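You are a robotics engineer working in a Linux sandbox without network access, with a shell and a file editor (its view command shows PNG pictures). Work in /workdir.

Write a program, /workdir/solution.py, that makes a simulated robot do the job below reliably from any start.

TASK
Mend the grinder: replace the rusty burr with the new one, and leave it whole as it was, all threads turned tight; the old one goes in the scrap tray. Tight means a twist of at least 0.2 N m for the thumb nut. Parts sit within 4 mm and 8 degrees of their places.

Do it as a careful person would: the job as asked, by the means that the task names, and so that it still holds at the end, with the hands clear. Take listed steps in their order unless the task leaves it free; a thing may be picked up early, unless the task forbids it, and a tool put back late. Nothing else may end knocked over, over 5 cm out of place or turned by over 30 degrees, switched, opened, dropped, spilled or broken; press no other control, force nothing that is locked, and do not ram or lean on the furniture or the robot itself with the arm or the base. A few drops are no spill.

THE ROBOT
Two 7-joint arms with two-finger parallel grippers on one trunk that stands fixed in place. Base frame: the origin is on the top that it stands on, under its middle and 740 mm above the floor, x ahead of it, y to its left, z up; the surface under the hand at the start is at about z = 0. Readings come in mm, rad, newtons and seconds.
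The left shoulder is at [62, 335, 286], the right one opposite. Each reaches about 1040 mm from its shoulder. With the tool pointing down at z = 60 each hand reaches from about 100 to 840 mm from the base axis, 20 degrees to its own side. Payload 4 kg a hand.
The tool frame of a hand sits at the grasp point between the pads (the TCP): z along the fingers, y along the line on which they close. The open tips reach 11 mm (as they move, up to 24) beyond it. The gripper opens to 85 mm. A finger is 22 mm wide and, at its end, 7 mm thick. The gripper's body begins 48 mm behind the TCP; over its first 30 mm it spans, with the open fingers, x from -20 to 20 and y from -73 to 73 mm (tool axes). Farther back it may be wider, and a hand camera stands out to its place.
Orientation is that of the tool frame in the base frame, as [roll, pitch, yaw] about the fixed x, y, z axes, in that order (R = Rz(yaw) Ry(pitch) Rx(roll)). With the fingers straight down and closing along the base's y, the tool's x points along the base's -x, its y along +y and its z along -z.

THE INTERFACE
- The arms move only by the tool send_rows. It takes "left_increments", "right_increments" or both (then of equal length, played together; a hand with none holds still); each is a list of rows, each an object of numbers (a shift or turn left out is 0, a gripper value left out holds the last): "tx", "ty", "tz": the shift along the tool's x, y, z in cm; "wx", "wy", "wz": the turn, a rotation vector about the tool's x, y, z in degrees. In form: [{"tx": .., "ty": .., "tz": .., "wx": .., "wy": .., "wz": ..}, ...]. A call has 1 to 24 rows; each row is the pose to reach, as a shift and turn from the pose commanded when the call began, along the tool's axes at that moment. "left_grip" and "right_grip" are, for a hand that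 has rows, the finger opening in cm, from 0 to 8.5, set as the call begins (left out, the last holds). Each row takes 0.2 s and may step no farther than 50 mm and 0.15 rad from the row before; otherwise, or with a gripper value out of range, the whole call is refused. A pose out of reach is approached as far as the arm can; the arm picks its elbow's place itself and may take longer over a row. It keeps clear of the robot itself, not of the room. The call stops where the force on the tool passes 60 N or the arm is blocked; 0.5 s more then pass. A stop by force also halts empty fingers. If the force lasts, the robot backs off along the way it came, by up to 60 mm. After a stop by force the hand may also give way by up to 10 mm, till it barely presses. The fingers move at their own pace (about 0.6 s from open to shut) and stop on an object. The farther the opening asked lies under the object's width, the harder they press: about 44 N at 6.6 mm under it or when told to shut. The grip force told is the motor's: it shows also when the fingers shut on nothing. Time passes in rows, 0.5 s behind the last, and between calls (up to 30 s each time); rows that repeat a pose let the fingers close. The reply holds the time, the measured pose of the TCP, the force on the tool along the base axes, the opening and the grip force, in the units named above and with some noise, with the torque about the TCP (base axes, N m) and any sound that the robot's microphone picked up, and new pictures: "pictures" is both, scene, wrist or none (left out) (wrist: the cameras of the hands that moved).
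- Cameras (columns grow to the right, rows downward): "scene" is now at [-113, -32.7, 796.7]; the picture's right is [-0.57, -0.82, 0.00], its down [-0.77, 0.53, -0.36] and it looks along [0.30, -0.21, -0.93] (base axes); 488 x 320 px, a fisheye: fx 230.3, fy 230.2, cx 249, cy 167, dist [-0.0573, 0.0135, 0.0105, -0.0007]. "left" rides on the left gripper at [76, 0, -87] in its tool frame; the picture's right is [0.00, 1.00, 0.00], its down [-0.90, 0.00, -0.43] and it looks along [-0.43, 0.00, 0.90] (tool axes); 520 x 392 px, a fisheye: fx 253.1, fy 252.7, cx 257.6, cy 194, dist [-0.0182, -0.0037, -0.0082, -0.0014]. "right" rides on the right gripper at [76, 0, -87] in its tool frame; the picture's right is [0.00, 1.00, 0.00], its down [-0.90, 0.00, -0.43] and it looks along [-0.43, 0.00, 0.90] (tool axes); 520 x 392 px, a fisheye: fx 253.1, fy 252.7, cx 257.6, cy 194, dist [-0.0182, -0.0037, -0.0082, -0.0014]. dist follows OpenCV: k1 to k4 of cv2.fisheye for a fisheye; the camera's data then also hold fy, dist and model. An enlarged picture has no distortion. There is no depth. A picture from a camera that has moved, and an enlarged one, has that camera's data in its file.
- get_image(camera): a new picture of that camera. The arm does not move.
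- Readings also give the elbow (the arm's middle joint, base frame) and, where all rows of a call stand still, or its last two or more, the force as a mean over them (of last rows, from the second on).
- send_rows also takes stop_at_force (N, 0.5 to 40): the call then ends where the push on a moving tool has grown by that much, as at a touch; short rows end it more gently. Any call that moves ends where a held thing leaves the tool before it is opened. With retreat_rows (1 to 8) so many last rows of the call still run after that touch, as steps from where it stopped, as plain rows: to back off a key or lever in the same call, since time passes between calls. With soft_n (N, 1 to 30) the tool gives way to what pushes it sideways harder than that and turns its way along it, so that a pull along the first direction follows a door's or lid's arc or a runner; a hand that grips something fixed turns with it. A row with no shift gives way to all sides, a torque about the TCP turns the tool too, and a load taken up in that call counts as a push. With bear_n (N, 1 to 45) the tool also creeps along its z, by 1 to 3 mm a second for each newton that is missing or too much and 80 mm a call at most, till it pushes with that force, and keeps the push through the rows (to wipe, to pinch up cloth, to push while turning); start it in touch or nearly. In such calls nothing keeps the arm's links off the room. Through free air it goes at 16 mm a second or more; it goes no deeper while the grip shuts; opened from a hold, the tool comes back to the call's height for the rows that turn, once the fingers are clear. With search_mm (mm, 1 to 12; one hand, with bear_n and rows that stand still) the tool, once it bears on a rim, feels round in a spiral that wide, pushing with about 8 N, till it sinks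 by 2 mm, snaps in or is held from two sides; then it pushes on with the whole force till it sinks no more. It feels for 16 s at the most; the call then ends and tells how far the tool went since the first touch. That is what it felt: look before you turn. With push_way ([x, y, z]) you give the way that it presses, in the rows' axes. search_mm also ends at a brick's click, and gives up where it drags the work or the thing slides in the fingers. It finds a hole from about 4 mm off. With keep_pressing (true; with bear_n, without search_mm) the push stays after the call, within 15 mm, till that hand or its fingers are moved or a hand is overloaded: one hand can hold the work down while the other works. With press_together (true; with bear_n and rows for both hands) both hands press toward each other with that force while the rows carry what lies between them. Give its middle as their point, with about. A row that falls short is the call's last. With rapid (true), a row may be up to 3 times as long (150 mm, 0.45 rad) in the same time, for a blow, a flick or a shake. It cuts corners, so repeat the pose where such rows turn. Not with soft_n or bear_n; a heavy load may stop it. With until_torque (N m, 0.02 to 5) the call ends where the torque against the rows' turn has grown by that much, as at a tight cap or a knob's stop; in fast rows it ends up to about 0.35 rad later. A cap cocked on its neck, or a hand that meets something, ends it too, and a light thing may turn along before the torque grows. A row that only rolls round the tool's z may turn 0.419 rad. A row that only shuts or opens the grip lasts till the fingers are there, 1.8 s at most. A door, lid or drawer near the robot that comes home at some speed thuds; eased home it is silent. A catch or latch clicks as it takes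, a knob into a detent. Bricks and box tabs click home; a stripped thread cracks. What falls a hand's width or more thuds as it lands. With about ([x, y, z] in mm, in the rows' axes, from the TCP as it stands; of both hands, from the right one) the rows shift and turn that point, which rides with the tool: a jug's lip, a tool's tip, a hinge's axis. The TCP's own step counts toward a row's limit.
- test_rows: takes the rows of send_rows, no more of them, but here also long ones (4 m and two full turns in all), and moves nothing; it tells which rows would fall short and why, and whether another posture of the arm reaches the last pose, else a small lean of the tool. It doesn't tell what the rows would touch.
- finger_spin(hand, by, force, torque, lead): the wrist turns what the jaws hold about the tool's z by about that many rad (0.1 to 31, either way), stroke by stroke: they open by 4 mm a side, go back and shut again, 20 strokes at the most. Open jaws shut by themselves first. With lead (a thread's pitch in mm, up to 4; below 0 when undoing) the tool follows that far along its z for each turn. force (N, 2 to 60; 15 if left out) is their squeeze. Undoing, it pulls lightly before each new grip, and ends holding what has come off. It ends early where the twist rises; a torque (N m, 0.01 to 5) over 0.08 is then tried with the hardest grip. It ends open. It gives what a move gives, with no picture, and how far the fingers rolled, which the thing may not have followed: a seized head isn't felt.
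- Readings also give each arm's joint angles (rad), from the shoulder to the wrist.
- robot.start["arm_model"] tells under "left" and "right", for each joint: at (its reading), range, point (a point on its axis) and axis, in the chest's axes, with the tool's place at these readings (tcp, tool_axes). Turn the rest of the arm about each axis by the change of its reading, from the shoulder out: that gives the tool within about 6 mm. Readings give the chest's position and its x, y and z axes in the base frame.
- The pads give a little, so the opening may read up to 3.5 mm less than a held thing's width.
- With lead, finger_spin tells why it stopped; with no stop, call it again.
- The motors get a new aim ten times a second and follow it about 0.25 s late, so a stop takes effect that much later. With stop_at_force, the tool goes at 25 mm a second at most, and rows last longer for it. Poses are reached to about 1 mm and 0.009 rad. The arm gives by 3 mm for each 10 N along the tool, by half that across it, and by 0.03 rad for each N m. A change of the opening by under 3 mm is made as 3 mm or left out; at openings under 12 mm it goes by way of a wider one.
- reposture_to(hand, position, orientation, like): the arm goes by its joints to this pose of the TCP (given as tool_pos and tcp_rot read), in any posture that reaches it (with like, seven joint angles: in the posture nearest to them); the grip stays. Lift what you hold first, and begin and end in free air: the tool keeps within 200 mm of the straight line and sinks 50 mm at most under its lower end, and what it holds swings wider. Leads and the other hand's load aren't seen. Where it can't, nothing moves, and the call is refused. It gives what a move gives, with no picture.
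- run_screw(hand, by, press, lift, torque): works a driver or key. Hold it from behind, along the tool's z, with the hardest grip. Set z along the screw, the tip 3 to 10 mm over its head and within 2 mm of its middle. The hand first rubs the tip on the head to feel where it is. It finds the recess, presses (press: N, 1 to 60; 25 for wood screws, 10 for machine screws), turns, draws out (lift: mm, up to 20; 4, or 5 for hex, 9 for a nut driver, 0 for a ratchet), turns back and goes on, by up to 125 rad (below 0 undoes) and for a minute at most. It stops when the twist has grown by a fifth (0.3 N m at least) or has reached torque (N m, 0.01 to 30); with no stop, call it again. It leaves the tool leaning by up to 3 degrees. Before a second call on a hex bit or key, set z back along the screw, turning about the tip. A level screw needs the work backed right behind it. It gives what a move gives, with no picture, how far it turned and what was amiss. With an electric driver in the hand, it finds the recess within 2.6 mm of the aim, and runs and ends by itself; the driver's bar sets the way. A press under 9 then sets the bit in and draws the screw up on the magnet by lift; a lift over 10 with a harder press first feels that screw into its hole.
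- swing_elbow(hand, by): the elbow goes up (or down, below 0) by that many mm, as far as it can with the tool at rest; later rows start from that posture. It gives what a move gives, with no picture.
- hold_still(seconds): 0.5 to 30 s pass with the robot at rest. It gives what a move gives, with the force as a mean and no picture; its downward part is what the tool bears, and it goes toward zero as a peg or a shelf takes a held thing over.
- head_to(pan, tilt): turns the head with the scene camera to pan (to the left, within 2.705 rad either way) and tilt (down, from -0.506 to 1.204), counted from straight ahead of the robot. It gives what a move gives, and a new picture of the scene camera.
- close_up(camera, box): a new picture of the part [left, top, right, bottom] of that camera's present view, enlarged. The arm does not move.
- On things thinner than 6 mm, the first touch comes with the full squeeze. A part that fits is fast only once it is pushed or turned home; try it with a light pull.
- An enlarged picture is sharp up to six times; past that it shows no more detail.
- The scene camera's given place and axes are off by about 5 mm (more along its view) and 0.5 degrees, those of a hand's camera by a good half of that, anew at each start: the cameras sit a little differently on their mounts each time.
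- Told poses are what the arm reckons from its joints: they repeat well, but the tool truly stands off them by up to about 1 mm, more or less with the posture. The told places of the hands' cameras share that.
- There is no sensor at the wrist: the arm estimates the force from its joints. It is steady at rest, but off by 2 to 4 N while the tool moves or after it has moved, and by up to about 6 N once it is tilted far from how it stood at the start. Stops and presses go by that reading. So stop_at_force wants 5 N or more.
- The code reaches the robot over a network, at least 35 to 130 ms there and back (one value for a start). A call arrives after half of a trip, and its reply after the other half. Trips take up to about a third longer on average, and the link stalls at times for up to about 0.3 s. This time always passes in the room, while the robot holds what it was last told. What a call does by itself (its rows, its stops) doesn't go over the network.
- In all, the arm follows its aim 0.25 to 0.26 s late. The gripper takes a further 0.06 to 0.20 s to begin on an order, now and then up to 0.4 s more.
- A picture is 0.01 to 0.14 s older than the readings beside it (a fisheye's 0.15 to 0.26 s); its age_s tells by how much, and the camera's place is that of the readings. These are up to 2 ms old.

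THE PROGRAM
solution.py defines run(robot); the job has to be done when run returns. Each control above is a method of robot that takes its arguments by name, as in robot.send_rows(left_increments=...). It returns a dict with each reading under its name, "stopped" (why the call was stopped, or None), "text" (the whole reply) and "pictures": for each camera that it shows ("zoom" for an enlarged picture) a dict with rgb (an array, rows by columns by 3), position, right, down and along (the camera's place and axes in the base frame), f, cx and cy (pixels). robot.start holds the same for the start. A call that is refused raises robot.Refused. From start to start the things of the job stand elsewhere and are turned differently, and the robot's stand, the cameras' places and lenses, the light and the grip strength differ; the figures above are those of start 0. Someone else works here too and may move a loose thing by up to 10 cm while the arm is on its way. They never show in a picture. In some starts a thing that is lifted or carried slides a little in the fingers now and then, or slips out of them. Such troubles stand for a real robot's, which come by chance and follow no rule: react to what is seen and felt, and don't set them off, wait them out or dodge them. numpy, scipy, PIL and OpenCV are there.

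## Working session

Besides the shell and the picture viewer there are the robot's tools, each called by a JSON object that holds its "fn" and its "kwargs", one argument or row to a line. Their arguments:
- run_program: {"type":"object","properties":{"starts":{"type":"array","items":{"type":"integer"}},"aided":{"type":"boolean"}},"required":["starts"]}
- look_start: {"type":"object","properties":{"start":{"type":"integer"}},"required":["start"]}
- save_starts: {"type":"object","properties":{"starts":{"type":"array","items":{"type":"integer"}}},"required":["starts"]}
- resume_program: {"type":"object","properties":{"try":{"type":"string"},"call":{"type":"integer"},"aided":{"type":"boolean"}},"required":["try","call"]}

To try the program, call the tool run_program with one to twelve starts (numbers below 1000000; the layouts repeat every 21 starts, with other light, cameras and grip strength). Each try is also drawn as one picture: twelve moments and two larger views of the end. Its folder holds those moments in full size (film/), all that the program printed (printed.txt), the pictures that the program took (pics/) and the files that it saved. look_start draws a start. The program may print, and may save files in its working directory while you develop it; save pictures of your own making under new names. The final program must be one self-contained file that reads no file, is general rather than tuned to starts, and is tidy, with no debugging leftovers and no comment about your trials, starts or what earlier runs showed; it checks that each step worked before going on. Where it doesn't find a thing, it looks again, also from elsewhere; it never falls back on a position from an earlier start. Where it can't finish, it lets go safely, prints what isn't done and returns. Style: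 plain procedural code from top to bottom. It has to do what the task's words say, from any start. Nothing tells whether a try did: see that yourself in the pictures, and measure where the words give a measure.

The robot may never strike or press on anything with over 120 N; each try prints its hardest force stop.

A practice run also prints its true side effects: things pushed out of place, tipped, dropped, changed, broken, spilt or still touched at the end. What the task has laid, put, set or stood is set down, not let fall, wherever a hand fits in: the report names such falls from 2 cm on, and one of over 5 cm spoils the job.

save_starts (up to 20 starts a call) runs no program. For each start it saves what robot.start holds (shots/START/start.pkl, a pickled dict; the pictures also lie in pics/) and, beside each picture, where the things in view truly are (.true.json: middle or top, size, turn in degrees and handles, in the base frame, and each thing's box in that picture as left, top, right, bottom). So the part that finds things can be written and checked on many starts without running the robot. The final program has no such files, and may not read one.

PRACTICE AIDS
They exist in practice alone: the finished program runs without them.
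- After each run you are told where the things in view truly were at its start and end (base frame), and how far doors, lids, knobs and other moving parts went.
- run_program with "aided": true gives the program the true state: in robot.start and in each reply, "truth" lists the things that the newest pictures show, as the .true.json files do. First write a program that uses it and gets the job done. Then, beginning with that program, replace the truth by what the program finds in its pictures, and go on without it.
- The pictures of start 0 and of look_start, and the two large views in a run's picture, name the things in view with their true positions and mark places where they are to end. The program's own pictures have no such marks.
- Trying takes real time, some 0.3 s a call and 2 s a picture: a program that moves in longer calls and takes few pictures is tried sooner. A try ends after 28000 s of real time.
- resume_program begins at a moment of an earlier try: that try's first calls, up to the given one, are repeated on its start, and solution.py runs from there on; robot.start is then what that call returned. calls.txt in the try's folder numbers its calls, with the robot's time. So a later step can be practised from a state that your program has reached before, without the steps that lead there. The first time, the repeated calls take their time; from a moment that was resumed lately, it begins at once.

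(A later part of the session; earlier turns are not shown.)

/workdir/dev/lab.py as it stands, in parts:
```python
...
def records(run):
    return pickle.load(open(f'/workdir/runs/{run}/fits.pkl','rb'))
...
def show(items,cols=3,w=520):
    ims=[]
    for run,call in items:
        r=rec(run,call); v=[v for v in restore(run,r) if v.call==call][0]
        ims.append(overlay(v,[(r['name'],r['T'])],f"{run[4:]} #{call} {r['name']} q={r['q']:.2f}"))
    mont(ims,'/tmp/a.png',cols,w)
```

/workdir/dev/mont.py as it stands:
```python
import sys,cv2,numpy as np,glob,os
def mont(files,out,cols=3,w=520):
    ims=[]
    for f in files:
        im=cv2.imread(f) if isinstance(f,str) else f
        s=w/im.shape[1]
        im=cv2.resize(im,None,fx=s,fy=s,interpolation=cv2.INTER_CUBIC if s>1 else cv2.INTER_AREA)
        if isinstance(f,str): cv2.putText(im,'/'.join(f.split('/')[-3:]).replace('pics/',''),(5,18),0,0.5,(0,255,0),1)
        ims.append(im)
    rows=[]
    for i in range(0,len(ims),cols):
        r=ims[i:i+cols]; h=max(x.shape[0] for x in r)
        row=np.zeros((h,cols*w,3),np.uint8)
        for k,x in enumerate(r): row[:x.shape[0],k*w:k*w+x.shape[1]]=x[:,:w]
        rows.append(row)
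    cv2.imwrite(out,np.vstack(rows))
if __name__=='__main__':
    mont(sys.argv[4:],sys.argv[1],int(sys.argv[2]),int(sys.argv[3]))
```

```bash
cd /workdir && cat src/f_job.py
```

```text
# ---------------------------------------------------------------- handling parts

# A hold is its middle, the ways round that the fingers may close on it, and the width there.
# Only a part's first hold is exact enough for the shaft; the others are for a part that has fallen.
ROUND = [turn("z", angle) for angle in range(0, 360, 30)]
ACROSS = [turn("z", 0), turn("z", 180)]
THROUGH = [turn("x", 90), turn("x", -90)]
BURR_HOLDS = [((0, 0, 35), ROUND, 22), ((0, 0, 5), ROUND, 39)]
HOLDS = {
    "nut": [((0, 0, 7), [R @ turn("z", 15) for R in ROUND], 25), ((0, 0, 11.5), [R @ THROUGH[0] for R in ROUND] + [R @ THROUGH[1] for R in ROUND], 23)],
    "old burr": BURR_HOLDS,
    "new burr": BURR_HOLDS,
    "bar": [((x, 0, 5.5), ACROSS, 22) for x in (0, 28, -28, 50, -50)] + [((x, 0, 5), THROUGH, 10) for x in (20, -20)],
    "crank": [((1, 0, 5.5), ACROSS, 22), ((83, 0, 30), ROUND, 24), ((45, 0, 5.5), ACROSS, 18), ((30, 0, 4.5), THROUGH, 9)],
}
HOVER = 60


def grips(name):
    """Poses of the hand in the part's frame, each with its width and its hold's rank, the handiest first."""
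    options = []
    for rank, (centre, ways, width) in enumerate(HOLDS[name]):
        for way in ways:
            roll = abs((S.pose[name] @ way)[2, 1])
            for lean, depth in grid(range(-180, 180, 15), (4, 1, -2)) if roll < 0.72 else ():
                G = shift(*centre) @ way @ hand_pose((0, 0, 0), 0, lean) @ shift(z=depth - TIP)
                T = S.pose[name] @ G
                failures = sum(distance < 5 and angle < 20 for distance, angle in (gap(T, P) for P in S.failed))
                if hand_lean(T) < 62 and abs(twist(T)) < TWIST and failures < 2:
                    cost = hand_lean(T) + abs(twist(T)) / 10 - 4 * depth + 100 * roll + 25 * min(rank, 2)
                    options.append((cost, G, width, rank))
    return [option[1:] for option in sorted(options, key=lambda option: option[0])]


def workable(T, width, points):
    """Whether the hand can come down on T, opened for a part of that width."""
    return abs(twist(T)) < TWIST and hand_lean(T) < 62 \
        and all(clearance(raised(T, by), width + SPARE, points) > 0 for by in (0, 10, 25, 50, 100, 150)) and reachable(T)


def free_spots(name):
    """Bare places on the table for a part, the handiest first."""
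    places = grid(np.arange(170, 600, 20), np.arange(-300, 420, 20), [0])
    points = thinned(obstacles(name), 4000)[:, :2]
    room = np.array([norm(points - place[:2], axis=1).min() for place in places]) - SHAPES[name].radius
    reach = norm(places[:, :2] - SHOULDER[S.hand], axis=1)
    cost = norm(places[:, :2] - S.pose["body"][:2, 3], axis=1) + 0.3 * abs(reach - 400) + 3 * np.maximum(65 - room, 0)
    cost[(room < 25) | (reach < 230) | ~on_table(places, 130)] = np.inf
    spots = []
    while len(spots) < 4 and cost.min() < np.inf:
        spots.append(places[cost.argmin()])
        cost[norm(places - spots[-1], axis=1) < 90] = np.inf
    return spots


def slant(name, T):
    """How far a part is from upright; the bar is the same either way up."""
    return min(tilt(T), 180 - tilt(T)) if name == "bar" else tilt(T)


def righted(name, G):
    """How a part in the grip G is turned for setting down: upright, if leaning the hand gets it near enough."""
    R = hand_pose((0, 0, 0), 0) @ inv(G)
    if slant(name, R) > 95:
        return R
    axis = unit(np.cross(R[:3, 2], (0, 0, np.sign(R[2, 2]) if name == "bar" else 1)))
    return nudge(np.r_[0, 0, 0, axis * np.radians(min(slant(name, R), 52))]) @ R


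def targets(name, where, G, spots):
    """Poses for the part at a destination, the handiest first for the grip G."""
    if where == "shaft":
        seat = S.pose["body"] @ S.seat[name]
        poses = [seat @ turn("z", angle) for angle in range(0, 360, SYMMETRY[name])]
        poses.sort(key=lambda T: gap(T, seat)[1] if name == "bar" else abs(twist(T @ G)))
        return [T for T in poses if hand_lean(T @ G) < 15]
    R, poses = righted(name, G), []
    for drop in (0, 8):
        for place in [middle("tray")] if where == "tray" else spots:
            for angle in (np.clip(twist(S.pose[name] @ G), -60, 60), 0, 60, -60, 120, -120):
                yaw = polar(place)[1] + angle - hand_yaw(R @ G)
                poses.append(resting(name, turn("z", yaw) @ R, place, floor_under(name, place) + drop))
    return poses


def plan(name, where):
    """A grip, its width and where it takes the part: to its destination, or else to a better place on the table."""
    unwind()
    everything, others, spots = obstacles(), obstacles(name), free_spots(name)
    options, free = grips(name), {}
    bettered = 180 if underside(name, S.pose[name]) > 6 else max(1, slant(name, S.pose[name]) - 40)
    for stop, allowed in ((where, 180 if where == "tray" else 1), ("table", 1), ("table", bettered)):
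        for index, (G, width, rank) in enumerate(options):
            if slant(name, righted(name, G)) > allowed or (stop == "shaft" and rank > 0):
                continue
            if index not in free:
                free[index] = workable(S.pose[name] @ G, width, everything)
            if free[index] and any(workable(T @ G, width, others) for T in targets(name, stop, G, spots)):
                return G, width, stop
    return None


def pick(name, G, width):
    """Grip a part and lift it clear; False if that didn't work."""
    planned = S.pose[name]
    grip(max(width + SPARE, 40))
    if not travel(raised(planned @ G, HOVER)):
        S.failed += [planned @ G] * 2
        return False
    for thing in ("body", name) if name in S.seated else (name,):
        if not see(thing):
            search(thing)
            return False
    distance, angle = gap(planned, S.pose[name])
    if distance > 8 or angle > 16:
        return False
    T = S.pose[name] @ G
    grip(width + SPARE)
    move(raised(T, 30))
    feel(T, 4.0)
    if gap(T, tool(S.hand))[0] < 4:
        grip(0)
        if abs(opening(S.hand) - width) < 3.5:
            return lift(name)
        grip(width + SPARE)
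    S.failed.append(T)
    move(raised(S.aim, HOVER))
    return False


def lift(name):
    """Raise the gripped part until it is free; where it sticks, put it back."""
    T, before = S.aim, S.pose[name]
    S.held, S.held_width, S.in_hand = name, opening(S.hand), inv(tool(S.hand)) @ before
    S.seated.pop(name, None)
    low = underside(name, before)
    if not feel(raised(T, SHAFT_TIP + 12 - low if low > 60 else 30), 4.0, 12) and S.held:
        move(T, 4.0)
        S.failed.append(T)
        release()
        keep(name, before)
    return S.held is not None


def release():
    """Open the fingers and draw the hand up."""
    S.held = None
    grip(S.held_width + SPARE)
    move(raised(S.aim, HOVER))
    grip(max(S.held_width + SPARE, 40))


def steer(T):
    """Go to T and make up for the sideways error that the arm reports; gives the pose to command."""
    aim = T
    for _ in range(3):
        if not feel(aim, 4.0):
            break
        error = (T[:3, 3] - tool(S.hand)[:3, 3]) * (1, 1, 0)
        if norm(error) < 0.35:
            break
        aim = shift(*0.7 * error) @ aim
    return aim


def first_goal(where):
    """The handiest pose for the held part at a destination that the hand can reach, or None."""
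    name, G = S.held, inv(S.in_hand)
    points, spots = obstacles(name), free_spots(name)
    return next((T for T in targets(name, where, G, spots) if workable(raised(T @ G, 3), S.held_width, points)), None)


def set_down(where):
    """Set the held part on the table or into the tray; False if it slipped out on the way."""
    name = S.held
    for _ in range(5):
        goal = first_goal(where)
        if goal is None:
            where = "table"
            continue
        arrived = travel(raised(goal @ inv(S.in_hand), 45))
        if S.held and where == "tray":
            before = middle("tray")
            if not see("tray"):
                search("tray")
            arrived = arrived and norm(middle("tray") - before) < 10
        if not S.held:
            return False
        if not arrived:
            continue
        see_held()
        T = goal @ inv(S.in_hand)
        move(raised(T, 14))
        feel(raised(T, -3))
        if not S.held:
            return False
        if underside(name, S.pose[name]) < underside(name, goal) + 8:
            keep(name, shift(*(S.pose[name][:3, 3] - goal[:3, 3]) * (1, 1, 0)) @ goal)
            release()
            if slant(name, goal) > 1 or not see(name):
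                search(name)
            return True
        if where == "table":
            S.fixtures.append(middle(name, goal) + grid(*[np.arange(-20, 21, 4)] * 3))
        move(raised(S.aim, 45))
    raise RuntimeError(f"the {name} could not be set down")


def insert():
    """Put the held part on the shaft; where it won't go on, it is set back on the table."""
    name = S.held
    for miss in [(0, 0), (0, 0), (0, 0), (0.8, 0), (-0.8, 0), (0, 0.8), (0, -0.8)]:
        goal = first_goal("shaft")
        if goal is None:
            break
        on_body, entry = inv(S.pose["body"]) @ goal, SHAFT_TIP - goal[2, 3]
        travel(raised(goal @ inv(S.in_hand), entry + 22))
        if S.held and not see("body"):
            search("body")
        if not S.held:
            return False
        if gap(S.pose["body"] @ on_body, goal)[0] > 8:
            continue
        if not see_held():
            break
        goal = S.pose["body"] @ on_body
        T = shift(*miss) @ goal @ inv(S.in_hand)
        if hand_lean(T) > 15:
            break
        aim = steer(raised(T, entry + 3))
        if S.held:
            feel(raised(aim, -entry - 6), 2.5)
        if not S.held:
            return False
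        see_held()
        if S.pose[name][2, 3] < goal[2, 3] + 2.5:
            keep(name, goal)
            release()
            if not (see("body") and see(name)):
                search(name)
            return True
        feel(raised(S.aim, SHAFT_TIP + 12 - S.pose[name][2, 3]), 4.0, 15)
        if not S.held:
            return False
    set_down("table")
    return False


def is_seated(name):
    if name not in S.seated:
        return False
    seat = S.pose["body"] @ S.seat[name]
    return S.pose[name][2, 3] < seat[2, 3] + 2 and gap(twin(name, S.pose[name], seat), seat)[1] < (20 if name == "nut" else 7.5)


def bring(name, where):
    """Take a part to the table, the tray or the shaft, as often as it takes."""
    S.failed = []
    for _ in range(14):
        if name not in S.pose:
            search(name)
        if is_seated(name) if where == "shaft" else where == "table" and underside(name, S.pose[name]) < 10:
            return
        choice = plan(name, where)
        if choice and pick(name, *choice[:2]):
            placed = insert() if choice[2] == "shaft" else set_down(choice[2])
        else:
            placed = choice is None
        if placed and where == "tray" and in_tray(middle(name)):
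            return
        if choice is None and not dig_out(name, where):
            break
    raise RuntimeError(f"the {name} could not be brought to the {where}")


def dig_out(name, where):
    """Get at a part that has fallen into the hopper by taking off what sits above it; False if nothing does."""
    above = [part for part in ("crank", "bar") if part in S.seated and part != name]
    if not above or name in S.seated or underside(name, S.pose[name]) < 60:
        return False
    for part in above + [name]:
        bring(part, "table")
    for part in above[::-1] if where == "shaft" else ():
        bring(part, "shaft")
    return True


# ---------------------------------------------------------------- the nut

PITCH = 1.0
NUT_HOME = 162  # height of the nut's underside when it is tight
NUT_FREE = 168  # and before its thread takes
NUT_WIDTH = 25
STROKE = 240


def over_nut(height, angle):
    return twisted(apply(S.pose["body"], [0, 0, height + 3 + TIP]), angle)


def come_to_nut(angle):
    """Measure the nut and put the open fingers round it; gives its height."""
    for _ in range(4):
        unwind()
        grip(NUT_WIDTH + SPARE + 4)
        before = S.pose["body"]
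        travel(raised(over_nut(NUT_FREE, angle), 45))
        if not see("body"):
            search("body")
        elif gap(before, S.pose["body"])[0] < 8 and see("nut"):
            height = float(np.clip(S.pose["nut"][2, 3], NUT_HOME, NUT_FREE))
            move(raised(over_nut(height, angle), 22))
            if feel(over_nut(height, angle), 4.0):
                S.held_width = NUT_WIDTH
                return height
            move(raised(S.aim, 45))
    raise RuntimeError("the fingers could not be put round the nut")


def spin_nut(strokes):
    """Run the nut up its thread by so many strokes of the wrist, or down if they are negative."""
    way = np.sign(strokes)
    angles = np.linspace(-STROKE / 2, STROKE / 2, 12) * way
    height = come_to_nut(angles[0])
    for stroke in range(abs(strokes)):
        if stroke:
            send([over_nut(height, angle) for angle in angles[-2::-1]])
        grip(0)
        held = abs(opening(S.hand) - NUT_WIDTH) < 3
        climb = np.clip(height + way * PITCH * (STROKE / 2 + way * angles) / 360, NUT_HOME, NUT_FREE)
        turned = held and send([over_nut(z, angle) for z, angle in zip(climb[1:], angles[1:])])
        height = climb[-1]
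        grip(NUT_WIDTH + 11)
        if not turned:
            break
    release()
    if not see("body"):
        search("body")
    if not see("nut"):
        search("nut")


def take_nut_off():
    """Unscrew the nut, turning on for as long as it won't lift."""
    for _ in range(4):
        if "nut" not in S.seated:
            break
        spin_nut(int(np.ceil(max(NUT_FREE - S.pose["nut"][2, 3], 0) / PITCH * 360 / STROKE + 0.5)))
        S.failed = []
        choice = "nut" in S.seated and S.pose["nut"][2, 3] > NUT_FREE - 1 and plan("nut", "table")
        if choice and pick("nut", *choice[:2]):
            set_down("table")
        if "nut" not in S.pose:
            search("nut")
    bring("nut", "table")


def tighten_nut():
    """Run the nut down, then turn it till the wrist feels the twist; False if it isn't tight then."""
    for _ in range(3):
        strokes = int((min(S.pose["nut"][2, 3] - 0.5, NUT_FREE) - NUT_HOME - 0.5) / PITCH * 360 / STROKE)
        if strokes < 2:
            break
        spin_nut(-strokes)
        if "nut" not in S.seated:
            return False
    for _ in range(5):
        come_to_nut(0)
        note(S.robot.finger_spin(hand=S.hand, by=6.28, force=20, torque=0.4, lead=PITCH))
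        S.aim, felt = tool(S.hand), "rose to the torque" in S.now["text"]
        release()
        if see("body") and see("nut") and felt and S.pose["nut"][2, 3] < NUT_HOME + 1.5:
            return True
    return False


# ---------------------------------------------------------------- the job

def begin(robot):
    S.robot, S.now = robot, robot.start
    S.lens = dict(robot.start["pictures"])
    S.on_hand = {hand: inv(tool(hand)) @ camera_pose(S.lens[hand]) for hand in HANDS}
    S.mount = {camera: np.eye(4) for camera in S.lens}
    S.table_tint = {camera: table_tint(picture) for camera, picture in S.lens.items()}
    S.calibrated, S.pose, S.last_seen, S.in_reach, S.failed, S.held = set(), {}, {}, {}, [], None
    S.fixtures = [lathe([(55, z) for z in range(0, 500, 15)]).reshape(-1, 3) + (*post, 0) for post in POSTS]
    S.seat = {"old burr": shift(z=94), "new burr": shift(z=94), "bar": shift(z=143), "crank": shift(z=153), "nut": shift(z=NUT_FREE)}
    S.seated = {**{part: S.seat[part] for part in ("old burr", "bar", "crank")}, "nut": shift(z=NUT_HOME)}
    for hand in HANDS:
        S.hand, S.aim = hand, tool(hand)
        park()


def survey():
    """Find everything on the table, and which way the crank points."""
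    wide = overview()
    find_table(wide)
    find_leaflet(wide)
    for name in ("body", "tray", "new burr"):
        found = spot_in(name, "scene", wide)
        if found:
            keep(name, found[0])
        else:
            search(name)
    for _ in range(3):
        calibrate()
        if S.calibrated:
            break
        search("body")
    if not (S.calibrated and search_shaft("crank")):
        raise RuntimeError("the grinder could not be measured")
    S.seat["crank"] = S.seat["crank"] @ turn("z", 90 * round(heading(S.seated["crank"]) / 90))
    locate("new burr")
    locate("tray")


def let_go():
    """Lower whatever is still in the hand on to a bare place."""
    name = S.held
    for place in free_spots(name)[:1]:
        travel(shift(*place[:2] - middle(name)[:2], 0) @ S.aim)
    if S.held:
        feel(raised(S.aim, -underside(name, S.pose[name]) - 3), 4.0)
    release()


def run(robot):
    begin(robot)
    try:
        survey()
        take_nut_off()
        bring("crank", "table")
        bring("bar", "table")
        bring("old burr", "tray")
        bring("new burr", "shaft")
        bring("bar", "shaft")
        bring("crank", "shaft")
        for _ in range(3):
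            bring("nut", "shaft")
            if tighten_nut():
                break
        else:
            raise RuntimeError("the nut is not tight")
        print("Done: the new burr is in, the nut is tight and the rusty burr is in the tray.")
    except (RuntimeError, robot.Refused) as trouble:
        print(f"The grinder is not mended: {trouble}.")
        if S.held:
            let_go()
    park()
```

```bash
cd /workdir && cat dev/z_dev.py dev/lab.py dev/odd.sh dev/mk.sh; ls runs/020_start0; sed -n '/#27[0-9]/,$p' runs/020_start0/log.txt | cut -c1-200 | head -150
```

```text
# ---- development logging
import pickle, time, traceback
_N = {'body':'coffee grinder','old burr':'rusty burr','new burr':'new burr','bar':'bridge bar','crank':'grinder crank','nut':'thumb nut','tray':'scrap tray','leaflet':'leaflet'}
_L = SimpleNamespace(file=None, depth=0, calls=0, truth={}, fits=[], clock=0, zooms=0)
def _log(*a):
    print(f"{_L.clock:6.1f} #{_L.calls:<4d}" + '  '*_L.depth, *a, file=_L.file, flush=True)
def _p(name, T):
    s = f"{np.round(T[:3,3],1).tolist()} h{heading(T):.0f} t{tilt(T):.1f}"
    t = _L.truth.get(_N[name])
    if t: s += f" [true d{np.round(middle(name,T)-t['centre'],1).tolist()} h{t['yaw']:.0f} t{t.get('tilt')}]"
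    return s
class _Robot:
    def __init__(s, r): s.r = r; s.start = r.start; s.Refused = r.Refused
    def __getattr__(s, k):
        def f(**kw):
            _L.calls += 1
            r = getattr(s.r, k)(**kw)
            _L.clock = r.get('clock', _L.clock)
            if r.get('pictures') and 'truth' in r: _L.truth = {x['name']: x for x in r['truth']}
            if k == 'test_rows':
                if 'every row' not in r['text']: _log('unreachable:', r['text'][:110])
            elif k == 'reposture_to': _log('reposture', S.now['left_joint angles'], '->', r['left_joint angles'], r['stopped'])
            elif k != 'close_up':
                extra = [l[:160] for l in r['text'].split('\n') if l and not l.startswith(('clock','left_','right_','chest','head','left joints','right joints','Picture','picture'))]
                if r.get('stopped') or (extra and k != 'head_to'): _log('*', k, r['left_tool_pos'], 'F', r['left_contact_force'], 'w', r['left_gripper_width'], extra)
            return r
        return f
def _wrap(n, show=None, enter=True):
    g = globals()[n]
    def f(*a, **k):
        args = ','.join(str(x) for x in a if isinstance(x, (str, int)))
        if enter: _log(f'{n}({args})')
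        _L.depth += 1
        try: r = g(*a, **k)
        finally: _L.depth -= 1
        if show: _log(f'{n}({args}) ->', show(r, *a))
        return r
    globals()[n] = f
_look = look
def look(camera, point, radius):
    v = _look(camera, point, radius); v.call = _L.calls; v.index = _L.zooms; _L.zooms += 1; v.width = opening('left'); return v
_best_fit = best_fit
def best_fit(name, guesses, views, *a, **k):
    T, m = _best_fit(name, guesses, views, *a, **k)
    e, c = agreement(name, T, views)
    _log(f"fit {name} {views[0].camera}{[v.call for v in views]} {'held ' if S.held == name else ''}q={m:.2f} e={e:.2f} c={c:.2f}", _p(name, T))
    _L.fits.append(dict(name=name, T=T, q=m, guesses=guesses, pose=dict(S.pose), seated=dict(S.seated), table=S.table, fixtures=S.fixtures, held=S.held, mount=dict(S.mount), tint=S.table_tint, truth=_L.truth,
        views=[dict(call=v.call, index=v.index, eye=v.eye, camera=v.camera, focal=v.focal, centre=v.centre, size=v.size, fingers=v.fingers, width=v.width) for v in views]))
    return T, m
_feel = feel
def feel(T, *a, **k):
    r = _feel(T, *a, **k)
    if _L.depth and S.held: _log('feel', r, 'aim', np.round(T[:3,3],1).tolist(), 'off', np.round(tool(S.hand)[:3,3]-T[:3,3],2).tolist(), 'F', S.now['left_contact_force'])
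    return r
for _n in ('search', 'bring', 'spin_nut', 'set_down', 'survey', 'overview', 'tighten_nut', 'search_shaft', 'dig_out'): _wrap(_n)
_wrap('pick', lambda r, *a: f"{r} w={opening(S.hand)}", False)
_wrap('insert', lambda r: r)
_wrap('plan', lambda r, n, w: r and f"{r[2]} w{r[1]} lean {hand_lean(S.pose[n] @ r[0]):.0f} twist {twist(S.pose[n] @ r[0]):.0f} grip {np.round(r[0][:3,3],1).tolist()}", False)
_wrap('calibrate', lambda r: f"{S.calibrated} {np.round(S.mount['left'][:3,3],2).tolist()} {np.round(Rotation.from_matrix(S.mount['left'][:3,:3]).as_rotvec(degrees=True),2).tolist()} " + _p('body', S.pose['body']))
_wrap('steer', lambda r, T: f"err {np.round(tool(S.hand)[:3,3]-T[:3,3],2).tolist()} bias {np.round(r[:2,3]-T[:2,3],2).tolist()} ang {gap(tool(S.hand),T)[1]:.2f}", False)
_wrap('see_held', lambda r: f"{r} in hand {np.round(S.in_hand[:3,3],2).tolist()} tilt {180-tilt(S.in_hand):.1f}", False)
_wrap('lose', lambda r, n: np.round(S.last_seen[n][:3,3]).tolist(), False)
_run = run
def run(robot):
    _L.file = open('log.txt', 'w'); t0 = time.process_time()
    try: _run(_Robot(robot))
    except Exception:
        _log(traceback.format_exc()); print(traceback.format_exc()[-400:])
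    finally:
        _log('cpu', round(time.process_time()-t0)); pickle.dump(_L.fits, open('fits.pkl', 'wb'))
import sys,pickle,glob,json,time,os; sys.path.insert(0,'/workdir/dev')
os.environ['OPENBLAS_NUM_THREADS']='1'
for f in sorted(glob.glob('/workdir/src/[a-y]_*.py')): exec(compile(open(f).read(),f,'exec'))
from mont import mont
np.set_printoptions(precision=2,suppress=True,linewidth=200)
NAMES={'body':'coffee grinder','old burr':'rusty burr','new burr':'new burr','bar':'bridge bar','crank':'grinder crank','nut':'thumb nut','tray':'scrap tray','leaflet':'leaflet'}
def overlay(view,items,text=''):
    im=np.clip(view.image[:,:,::-1],0,255).astype(np.uint8).copy()
    for name,T in items:
        for u in project(view,outline(members(name,T),view,500)[:,:3]): cv2.circle(im,tuple(np.round(u*16).astype(int)),12,(0,255,0),-1,cv2.LINE_AA,4)
    cv2.putText(im,text,(5,im.shape[0]-10),0,0.7,(255,255,0),2)
    return im
def records(run):
    return pickle.load(open(f'/workdir/runs/{run}/fits.pkl','rb'))
def zoom_file(run,d):
    files=sorted(glob.glob(f'/workdir/runs/{run}/pics/*_zoom.png'),key=lambda f:int(f.split('/')[-1][:-9]))
    if 'index' in d: return files[d['index']]
    calls=[int(l.split()[0]) for l in open(f'/workdir/runs/{run}/calls.txt') if 'close_up' in l]
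    return files[calls.index(d['call'])]
def restore(run,r):
    S.pose=dict(r['pose']); S.seated=dict(r['seated']); S.table=r['table']; S.fixtures=r['fixtures']; S.held=r['held']; S.mount=dict(r['mount']); S.table_tint=r['tint']; S.hand='left'; S.calibrated={'left'}
    views=[]
    for d in r['views']:
        f=zoom_file(run,d)
        j=json.load(open(f.replace('.png','.json'))); j['rgb']=cv2.imread(f)[:,:,::-1].copy()
        S.now={'left_gripper_width':d['width'],'left_tool_pos':[0,0,0],'left_tcp_rot':[0,0,0]}
        if d['fingers']:
            F=d['fingers'][0][0]; S.now.update(left_tool_pos=F[:3,3],left_tcp_rot=Rotation.from_matrix(F[:3,:3]).as_euler('xyz'))
        v=make_view(j,d['camera']); v.eye=d['eye']; v.call=d['call']; views.append(v)
    return views
def rec(run,call,k=0):
    return [r for r in records(run) if call in [v['call'] for v in r['views']]][k]
def show(items,cols=3,w=520):
    ims=[]
    for run,call in items:
        r=rec(run,call); v=[v for v in restore(run,r) if v.call==call][0]
        ims.append(overlay(v,[(r['name'],r['T'])],f"{run[4:]} #{call} {r['name']} q={r['q']:.2f}"))
    mont(ims,'/tmp/a.png',cols,w)
#!/bin/sh
# unusual events of runs
for d in "$@"; do echo "== $d $(grep -c unreachable $d/log.txt) unreach, $(grep -c 'steer()' $d/log.txt) steers, $(grep -c reposture $d/log.txt) repost, $(tail -1 $d/log.txt)"
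grep -E "lose\(|search\(|-> False|-> None|dig_out|Traceback|Error|plan.*(lean [1-9][0-9]|w(39|24|18|10|9|23) )|\* send_rows" $d/log.txt | grep -v "changed by as much" | sed 's/; the commanded.*//; s/send_rows//; s/  */ /g' | cut -c1-170 | head -${N:-14}; done
#!/bin/sh
cd /workdir; cat src/[a-y]_*.py > solution.py
[ "$1" = final ] || cat dev/z_dev.py >> solution.py
python3 -c "import ast;ast.parse(open('/workdir/solution.py').read())" && wc -l solution.py
calls.txt
film
film.png
fits.pkl
log.txt
pics
printed.txt
solution.py
 389.4 #271      feel True aim [390.3, 101.5, 56.7] off [1.03, -0.13, -0.0] F [1.8, -1.8, -4.4]
 389.4 #271    pick(nut,25) -> True w=24.8
 389.4 #271    insert()
 391.3 #273      * send_rows [382.2, 102.4, 219.6] F [0.5, -1.0, -0.6] w 0.0 ['heard: thud', 'stopped in row 6 (left hand): the held thing left the tool; the commanded pose is now the measured one']
 391.3 #273      lose(nut) -> [382.0, 102.0, 193.0]
 391.3 #273    insert() -> False
 391.3 #273    search(nut)
 396.2 #279      fit nut left[279] q=0.58 e=0.58 c=0.83 [432.6, 163.3, 12.5] h-71 t89.9 [true d[-0.7, 0.4, 0.5] h19 t90]
 396.2 #280      fit nut left[280] q=0.00 e=0.00 c=0.00 [309.8, -180.7, 4.0] h15 t0.0 [true d[-127.2, -332.7, 3.5] h19 t90]
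 396.2 #281      fit nut left[281] q=0.00 e=0.35 c=0.00 [322.5, -145.4, 27.7] h-107 t165.0 [true d[-115.8, -300.1, 4.6] h19 t90]
 402.4 #284      fit nut left[284] q=0.67 e=0.67 c=0.92 [432.6, 163.1, 12.1] h-71 t90.4 [true d[-0.7, 0.2, 0.1] h19 t90]
 402.4 #286    plan(nut,shaft) -> table w25 lean 29 twist -44 grip [-17.6, -17.6, 13.7]
 408.1 #289      fit nut left[289] q=0.74 e=0.74 c=0.94 [432.8, 163.7, 12.0] h-71 t90.1 [true d[-0.6, 0.8, 0.0] h19 t90]
 417.9 #295    pick(nut,25) -> False w=38.0
 417.9 #297    plan(nut,shaft) -> table w23 lean 22 twist 46 grip [-18.2, -18.2, 11.5]
 424.6 #300      fit nut left[300] q=0.58 e=0.58 c=0.80 [434.6, 168.6, 12.4] h-71 t90.2 [true d[0.2, 0.7, 0.3] h19 t90]
 433.0 #305      feel True aim [427.5, 154.0, 65.4] off [0.13, -0.45, 0.42] F [0.5, -0.3, -4.9]
 433.0 #305    pick(nut,23) -> True w=21.6
 433.0 #305    set_down(table)
 436.5 #308        fit nut left[308] held q=0.33 e=0.33 c=0.90 [407.4, 203.2, 51.4] h-81 t38.8 [true d[-1.2, -2.6, -2.6] h21 t45]
 436.5 #308      see_held() -> False in hand [-0.63, -11.97, 26.72] tilt 90.1
 440.6 #310      feel True aim [402.2, 219.3, 30.6] off [0.29, 0.11, 2.76] F [1.3, 1.2, 7.0]
 444.6 #313      search(nut)
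 444.6 #313        lose(nut) -> [408.0, 206.0, 8.0]
 457.3 #317        reposture [-0.895, 0.377, -1.691, 1.52, 0.377, 1.66, -1.182] -> [0.162, 0.019, -0.15, 1.541, 0.003, 1.583, -0.721] None
 460.0 #321        fit nut left[321] q=0.50 e=0.50 c=0.82 [430.3, 209.1, 12.0] h-83 t90.1 [true d[-0.3, -0.3, 0.0] h7 t90]
 460.0 #322        fit nut left[322] q=0.00 e=0.45 c=0.00 [324.2, -152.1, 18.6] h-57 t99.9 [true d[-101.2, -359.3, 4.6] h7 t90]
 460.0 #323        fit nut left[323] q=0.00 e=0.31 c=0.00 [321.1, -142.7, 27.6] h-90 t164.5 [true d[-110.7, -343.7, 4.5] h7 t90]
 466.5 #326        fit nut left[326] q=0.58 e=0.58 c=0.93 [430.5, 209.4, 11.6] h-83 t89.9 [true d[-0.1, -0.0, -0.4] h7 t90]
 466.5 #328    plan(nut,shaft) -> table w23 lean 9 twist 27 grip [-9.9, -17.1, 11.5]
 472.6 #331      fit nut left[331] q=0.61 e=0.61 c=0.80 [430.3, 209.4, 11.4] h-82 t90.4 [true d[-0.2, -0.0, -0.7] h7 t90]
 481.0 #336      feel True aim [431.5, 197.8, 61.0] off [2.1, -0.49, 0.82] F [1.6, -2.7, -1.4]
 481.0 #336    pick(nut,23) -> True w=22.9
 481.0 #336    set_down(table)
 484.7 #339        fit nut left[339] held q=0.78 e=0.78 c=0.88 [410.7, 204.2, 60.9] h-124 t38.8 [true d[-0.6, -1.9, -1.1] h-57 t38]
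 484.7 #339      see_held() -> True in hand [-2.04, -11.01, 20.86] tilt 90.9
 488.9 #341      feel True aim [415.1, 216.9, 33.8] off [1.72, -0.98, 0.12] F [0.7, -0.3, 1.2]
 493.0 #344      search(nut)
 493.0 #344        lose(nut) -> [411.0, 206.0, 16.0]
 503.2 #348        reposture [-0.497, 0.051, -0.833, 1.527, 0.031, 1.576, -0.469] -> [0.023, 0.023, -0.29, 1.539, 0.009, 1.58, -0.447] None
 505.5 #352        fit nut left[352] q=0.73 e=0.73 c=0.97 [399.8, 163.8, 22.2] h46 t153.2 [true d[-0.2, 0.1, -0.0] h49 t153]
 509.3 #355        fit nut left[355] q=0.88 e=0.88 c=0.96 [400.1, 163.6, 22.4] h47 t153.2 [true d[0.1, -0.2, 0.1] h49 t153]
 509.3 #357    plan(nut,shaft) -> table w25 lean 51 twist -95 grip [-18.4, 4.9, 1.9]
 516.0 #360      fit nut left[360] q=0.75 e=0.75 c=0.97 [400.0, 163.2, 22.4] h47 t153.1 [true d[0.0, -0.6, 0.1] h49 t153]
 524.4 #365      feel True aim [407.8, 179.5, 58.5] off [-1.16, -0.24, -0.02] F [-0.1, -1.7, -2.3]
 524.4 #365    pick(nut,25) -> True w=24.5
 524.4 #365    set_down(table)
 529.4 #368        fit nut left[368] held q=0.81 e=0.81 c=0.88 [396.9, 92.2, 61.1] h138 t105.2 [true d[0.1, -0.0, 0.1] h91 t105]
 529.4 #368      see_held() -> True in hand [5.79, -0.06, 16.99] tilt 105.5
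 533.9 #370      * send_rows [392.9, 95.7, 33.1] F [0.2, -2.2, 0.9] w 24.5 ["stopped in row 9 (left hand): the force on the tool changed by as much as was asked; the commanded pose now lies on the row
 533.9 #370      feel False aim [394.3, 96.3, 30.0] off [-1.37, -0.64, 3.08] F [0.2, -2.2, 0.9]
 537.8 #373      search(nut)
 537.8 #373        lose(nut) -> [398.0, 93.0, 16.0]
 543.3 #379        fit nut left[379] q=0.67 e=0.67 c=0.88 [400.8, 91.3, 12.7] h146 t89.9 [true d[-0.8, 0.7, 0.8] h56 t90]
 546.9 #382        fit nut left[382] q=0.70 e=0.70 c=0.94 [401.2, 90.9, 12.4] h146 t89.8 [true d[-0.3, 0.4, 0.4] h56 t90]
 546.9 #384    plan(nut,shaft) -> table w23 lean 20 twist -89 grip [-22.7, 0.0, 11.5]
 554.3 #387      fit nut left[387] q=0.68 e=0.68 c=0.82 [401.1, 90.6, 12.1] h146 t90.0 [true d[-0.4, 0.0, 0.1] h56 t90]
 563.0 #392      feel True aim [396.9, 104.9, 62.8] off [-0.18, 0.42, 0.05] F [-0.7, -3.0, -4.7]
 563.0 #392    pick(nut,23) -> True w=22.9
 563.0 #392    set_down(table)
 568.9 #395        fit nut left[395] held q=0.76 e=0.76 c=0.89 [410.8, 205.2, 61.1] h-74 t39.0 [true d[-0.8, -0.5, 0.0] h66 t38]
 568.9 #395      see_held() -> True in hand [-0.89, -10.78, 23.7] tilt 90.9
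 574.1 #397      feel True aim [431.1, 206.3, 31.3] off [-0.24, 0.14, 0.3] F [-0.6, -4.6, 2.0]
 577.7 #400      search(nut)
 577.7 #400        lose(nut) -> [412.0, 207.0, 16.0]
 583.0 #404        * send_rows [431.4, 206.5, 224.8] F [-1.2, -1.8, -2.8] w 85.1 ['left hand out of reach, approached as far as the arm can: row 5 (row 5: joint 6 at its end (1 is at the shoulder); sh
 583.0 #404        overview()
 583.8 #405          * send_rows [432.4, 206.5, 230.1] F [-0.4, -3.8, -1.7] w 85.1 ['left hand out of reach, approached as far as the arm can: row 1 (row 1: joint 6 at its end (1 is at the shoulder); 
 584.9 #408        fit nut scene[408] q=0.60 e=0.60 c=0.98 [387.6, 143.0, 12.2] h103 t87.5 [true d[-3.8, -5.8, 0.7] h-168 t90]
 584.9 #409        fit nut scene[409] q=0.00 e=0.78 c=0.00 [332.4, -171.2, 26.7] h141 t171.7 [true d[-58.2, -330.7, 3.3] h-168 t90]
 584.9 #410        fit nut scene[410] q=0.00 e=0.34 c=0.00 [305.7, -156.9, 25.6] h-37 t152.6 [true d[-78.3, -318.8, 3.4] h-168 t90]
 588.1 #412        * send_rows [433.1, 207.4, 235.6] F [-0.7, -1.7, -0.8] w 85.1 ['left hand out of reach, approached as far as the arm can: row 1 (row 1: joint 6 at its end (1 is at the shoulder); sh
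 589.0 #414        * send_rows [433.2, 207.2, 239.9] F [0.7, -2.3, -4.4] w 85.1 ['left hand out of reach, approached as far as the arm can: row 1 (row 1: joint 6 at its end (1 is at the shoulder); sho
 589.0 #415        unreachable: left hand would fall short: row 1, 2, 3, 4 (row 1: joint 6 at its end (1 is at the shoulder); short by 12.0 mm
 589.0 #416        unreachable: left hand would fall short: row 1 (row 1: joint 6 at its end (1 is at the shoulder); short by 9.0 mm and 0.157
 589.0 #417        unreachable: left hand would fall short: row 1, 2, 3, 4, 5, 6, 7 (row 1: joint 6 at its end (1 is at the shoulder); short b
 589.0 #418        unreachable: left hand would fall short: row 1, 2, 3 (row 1: joint 6 at its end (1 is at the shoulder); short by 19.0 mm an
 589.0 #419        unreachable: left hand would fall short: row 1, 2, 3, 4, 5, 6, 7, 8 (row 1: joint 6 at its end (1 is at the shoulder); shor
 589.0 #420        unreachable: left hand would fall short: row 1, 2, 3, 4, 5, 6, 7 (row 1: joint 6 at its end (1 is at the shoulder); short b
 589.0 #421        unreachable: left hand would fall short: row 1, 2, 3, 4 (row 1: joint 6 at its end (1 is at the shoulder); short by 21.0 mm
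 590.6 #423        * send_rows [433.5, 208.2, 243.6] F [2.4, -4.2, -2.7] w 85.1 ['left hand out of reach, approached as far as the arm can: row 1 (row 1: joint 6 at its end (1 is at the shoulder); sho
 591.5 #425        * send_rows [434.5, 207.8, 247.9] F [-1.3, -4.6, -1.4] w 85.1 ['left hand out of reach, approached as far as the arm can: row 1 (row 1: joint 6 at its end (1 is at the shoulder); sh
 592.4 #427        * send_rows [434.8, 208.4, 252.5] F [-2.4, -2.8, -2.6] w 85.1 ['left hand out of reach, approached as far as the arm can: row 1 (row 1: joint 6 at its end (1 is at the shoulder); sh
 593.3 #429        * send_rows [434.5, 208.4, 256.3] F [-0.8, -3.6, -1.3] w 85.1 ['left hand out of reach, approached as far as the arm can: row 1 (row 1: joint 6 at its end (1 is at the shoulder); sh
 594.2 #431        * send_rows [435.8, 209.3, 260.1] F [-2.0, -3.9, -1.2] w 85.1 ['left hand out of reach, approached as far as the arm can: row 1 (row 1: joint 6 at its end (1 is at the shoulder); sh
 595.1 #433        * send_rows [435.5, 209.2, 263.9] F [0.2, -3.3, -1.3] w 85.1 ['left hand out of reach, approached as far as the arm can: row 1 (row 1: joint 6 at its end (1 is at the shoulder); sho
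 595.1 #434        unreachable: left hand would fall short: row 1, 2, 3, 4, 5, 6, 7, 8, 9 (row 1: joint 6 at its end (1 is at the shoulder); s
 595.1 #435        unreachable: left hand would fall short: row 7, 8, 9 (row 7: joint 4 at its end (1 is at the shoulder); short by 6.0 mm and
 595.1 #436        unreachable: left hand would fall short: row 1, 2, 3, 4, 5, 6, 7, 8, 9 (row 1: joint 6 at its end (1 is at the shoulder); s
 595.1 #437        unreachable: left hand would fall short: row 1, 2, 3, 4, 5, 6, 7, 8, 9 (row 1: joint 6 at its end (1 is at the shoulder); s
 595.1 #438        unreachable: left hand would fall short: row 7, 8, 9 (row 7: joint 4 at its end (1 is at the shoulder); short by 49.0 mm an
 595.1 #439        unreachable: left hand would fall short: row 1, 2, 3, 4, 5, 6, 7, 8, 9 (row 1: joint 6 at its end (1 is at the shoulder); s
 595.1 #440        unreachable: left hand would fall short: row 1, 2, 3, 4, 5, 6, 7, 8, 9 (row 1: joint 6 at its end (1 is at the shoulder); s
 595.1 #441        unreachable: left hand would fall short: row 7, 8, 9 (row 7: joint 4, 6 at its end (1 is at the shoulder); short by 66.0 mm
 595.1 #442        unreachable: left hand would fall short: row 1, 2, 3, 4, 5, 6, 7, 8, 9 (row 1: joint 6 at its end (1 is at the shoulder); s
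 595.1 #443        unreachable: left hand would fall short: row 1, 2, 3, 4, 5, 6, 7, 8, 9 (row 1: joint 6 at its end (1 is at the shoulder); s
 595.1 #444        unreachable: left hand would fall short: row 8, 9 (row 8: joint 6 at its end (1 is at the shoulder); short by 41.0 mm and 0
 595.1 #445        unreachable: left hand would fall short: row 1, 2, 3, 4, 5, 6, 7, 8, 9 (row 1: joint 6 at its end (1 is at the shoulder); s
 595.1 #446        unreachable: left hand would fall short: row 1, 2, 3, 4, 5, 6, 7, 8, 9 (row 1: joint 6 at its end (1 is at the shoulder); s
 595.1 #447        unreachable: left hand would fall short: row 1, 2, 3, 4, 5, 6, 7, 8, 9 (row 1: joint 6 at its end (1 is at the shoulder); s
 597.3 #448  * send_rows [436.6, 209.4, 268.1] F [-0.8, -3.6, -2.8] w 85.1 ['left hand out of reach, approached as far as the arm can: row 1 (row 1: joint 6 at its end (1 is at the shoulder); short by
 597.3 #448  cpu 52
```

View /workdir/runs/020_start0/film.png

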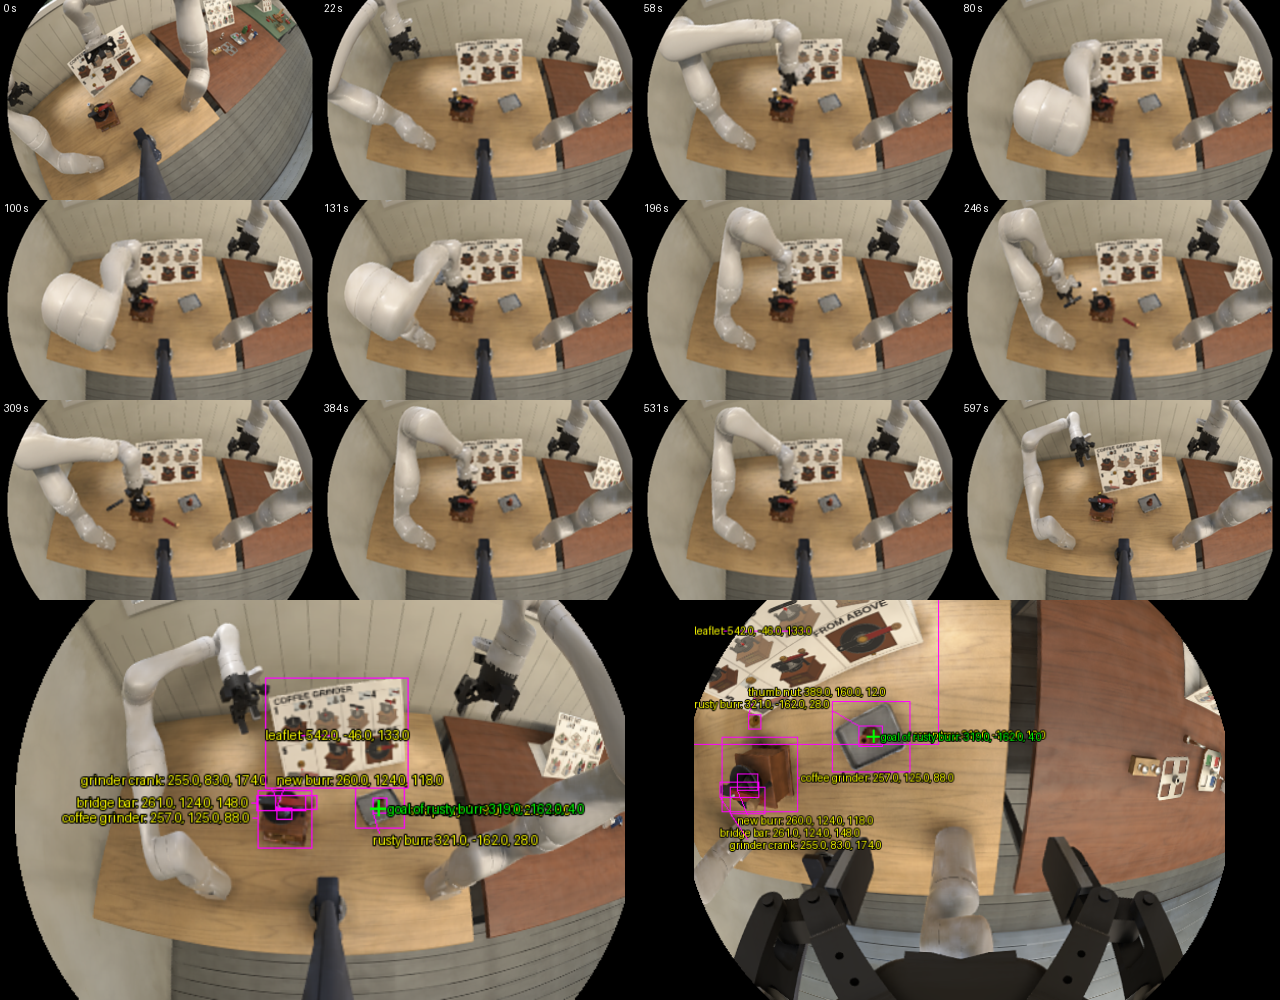

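```bash
cd /workdir && python3 - <<'E'
exec(open('dev/lab.py').read())
run='020_start0'
show([(run,c) for c in (289,300,308,331,339,360,368,387,395)])
last=None
for r in records(run):
    t=r['truth'].get('leaflet')
    if t and (last is None or norm(np.subtract(t['centre'],last))>0.5):
        print(r['views'][0]['call'],t['centre'],t['yaw']); last=t['centre']
print(r['pose'].get('leaflet'))
E
sed -n '400,406p' runs/020_start0/calls.txt | cut -c1-250; grep '#404' runs/020_start0/log.txt
```

```text
17 [572.0, -44.0, 133.0] -82.0
279 [573.0, -45.0, 133.0] -83.0
408 [546.0, -46.0, 133.0] -76.0
[[  0.15   0.99   0.   567.99]
 [ -0.99   0.15   0.   -49.18]
 [  0.     0.     1.     0.  ]
 [  0.     0.     0.     1.  ]]
400 577.7 s send_rows
401 579.3 s hold_still
402 580.6 s send_rows
403 580.8 s test_rows
404 583.0 s send_rows
405 583.8 s send_rows
406 584.9 s head_to
 583.0 #404        * send_rows [431.4, 206.5, 224.8] F [-1.2, -1.8, -2.8] w 85.1 ['left hand out of reach, approached as far as the arm can: row 5 (row 5: joint 6 at its end (1 is at the shoulder); short by 17.0 mm and 0.017 rad)']
 583.0 #404        overview()
```

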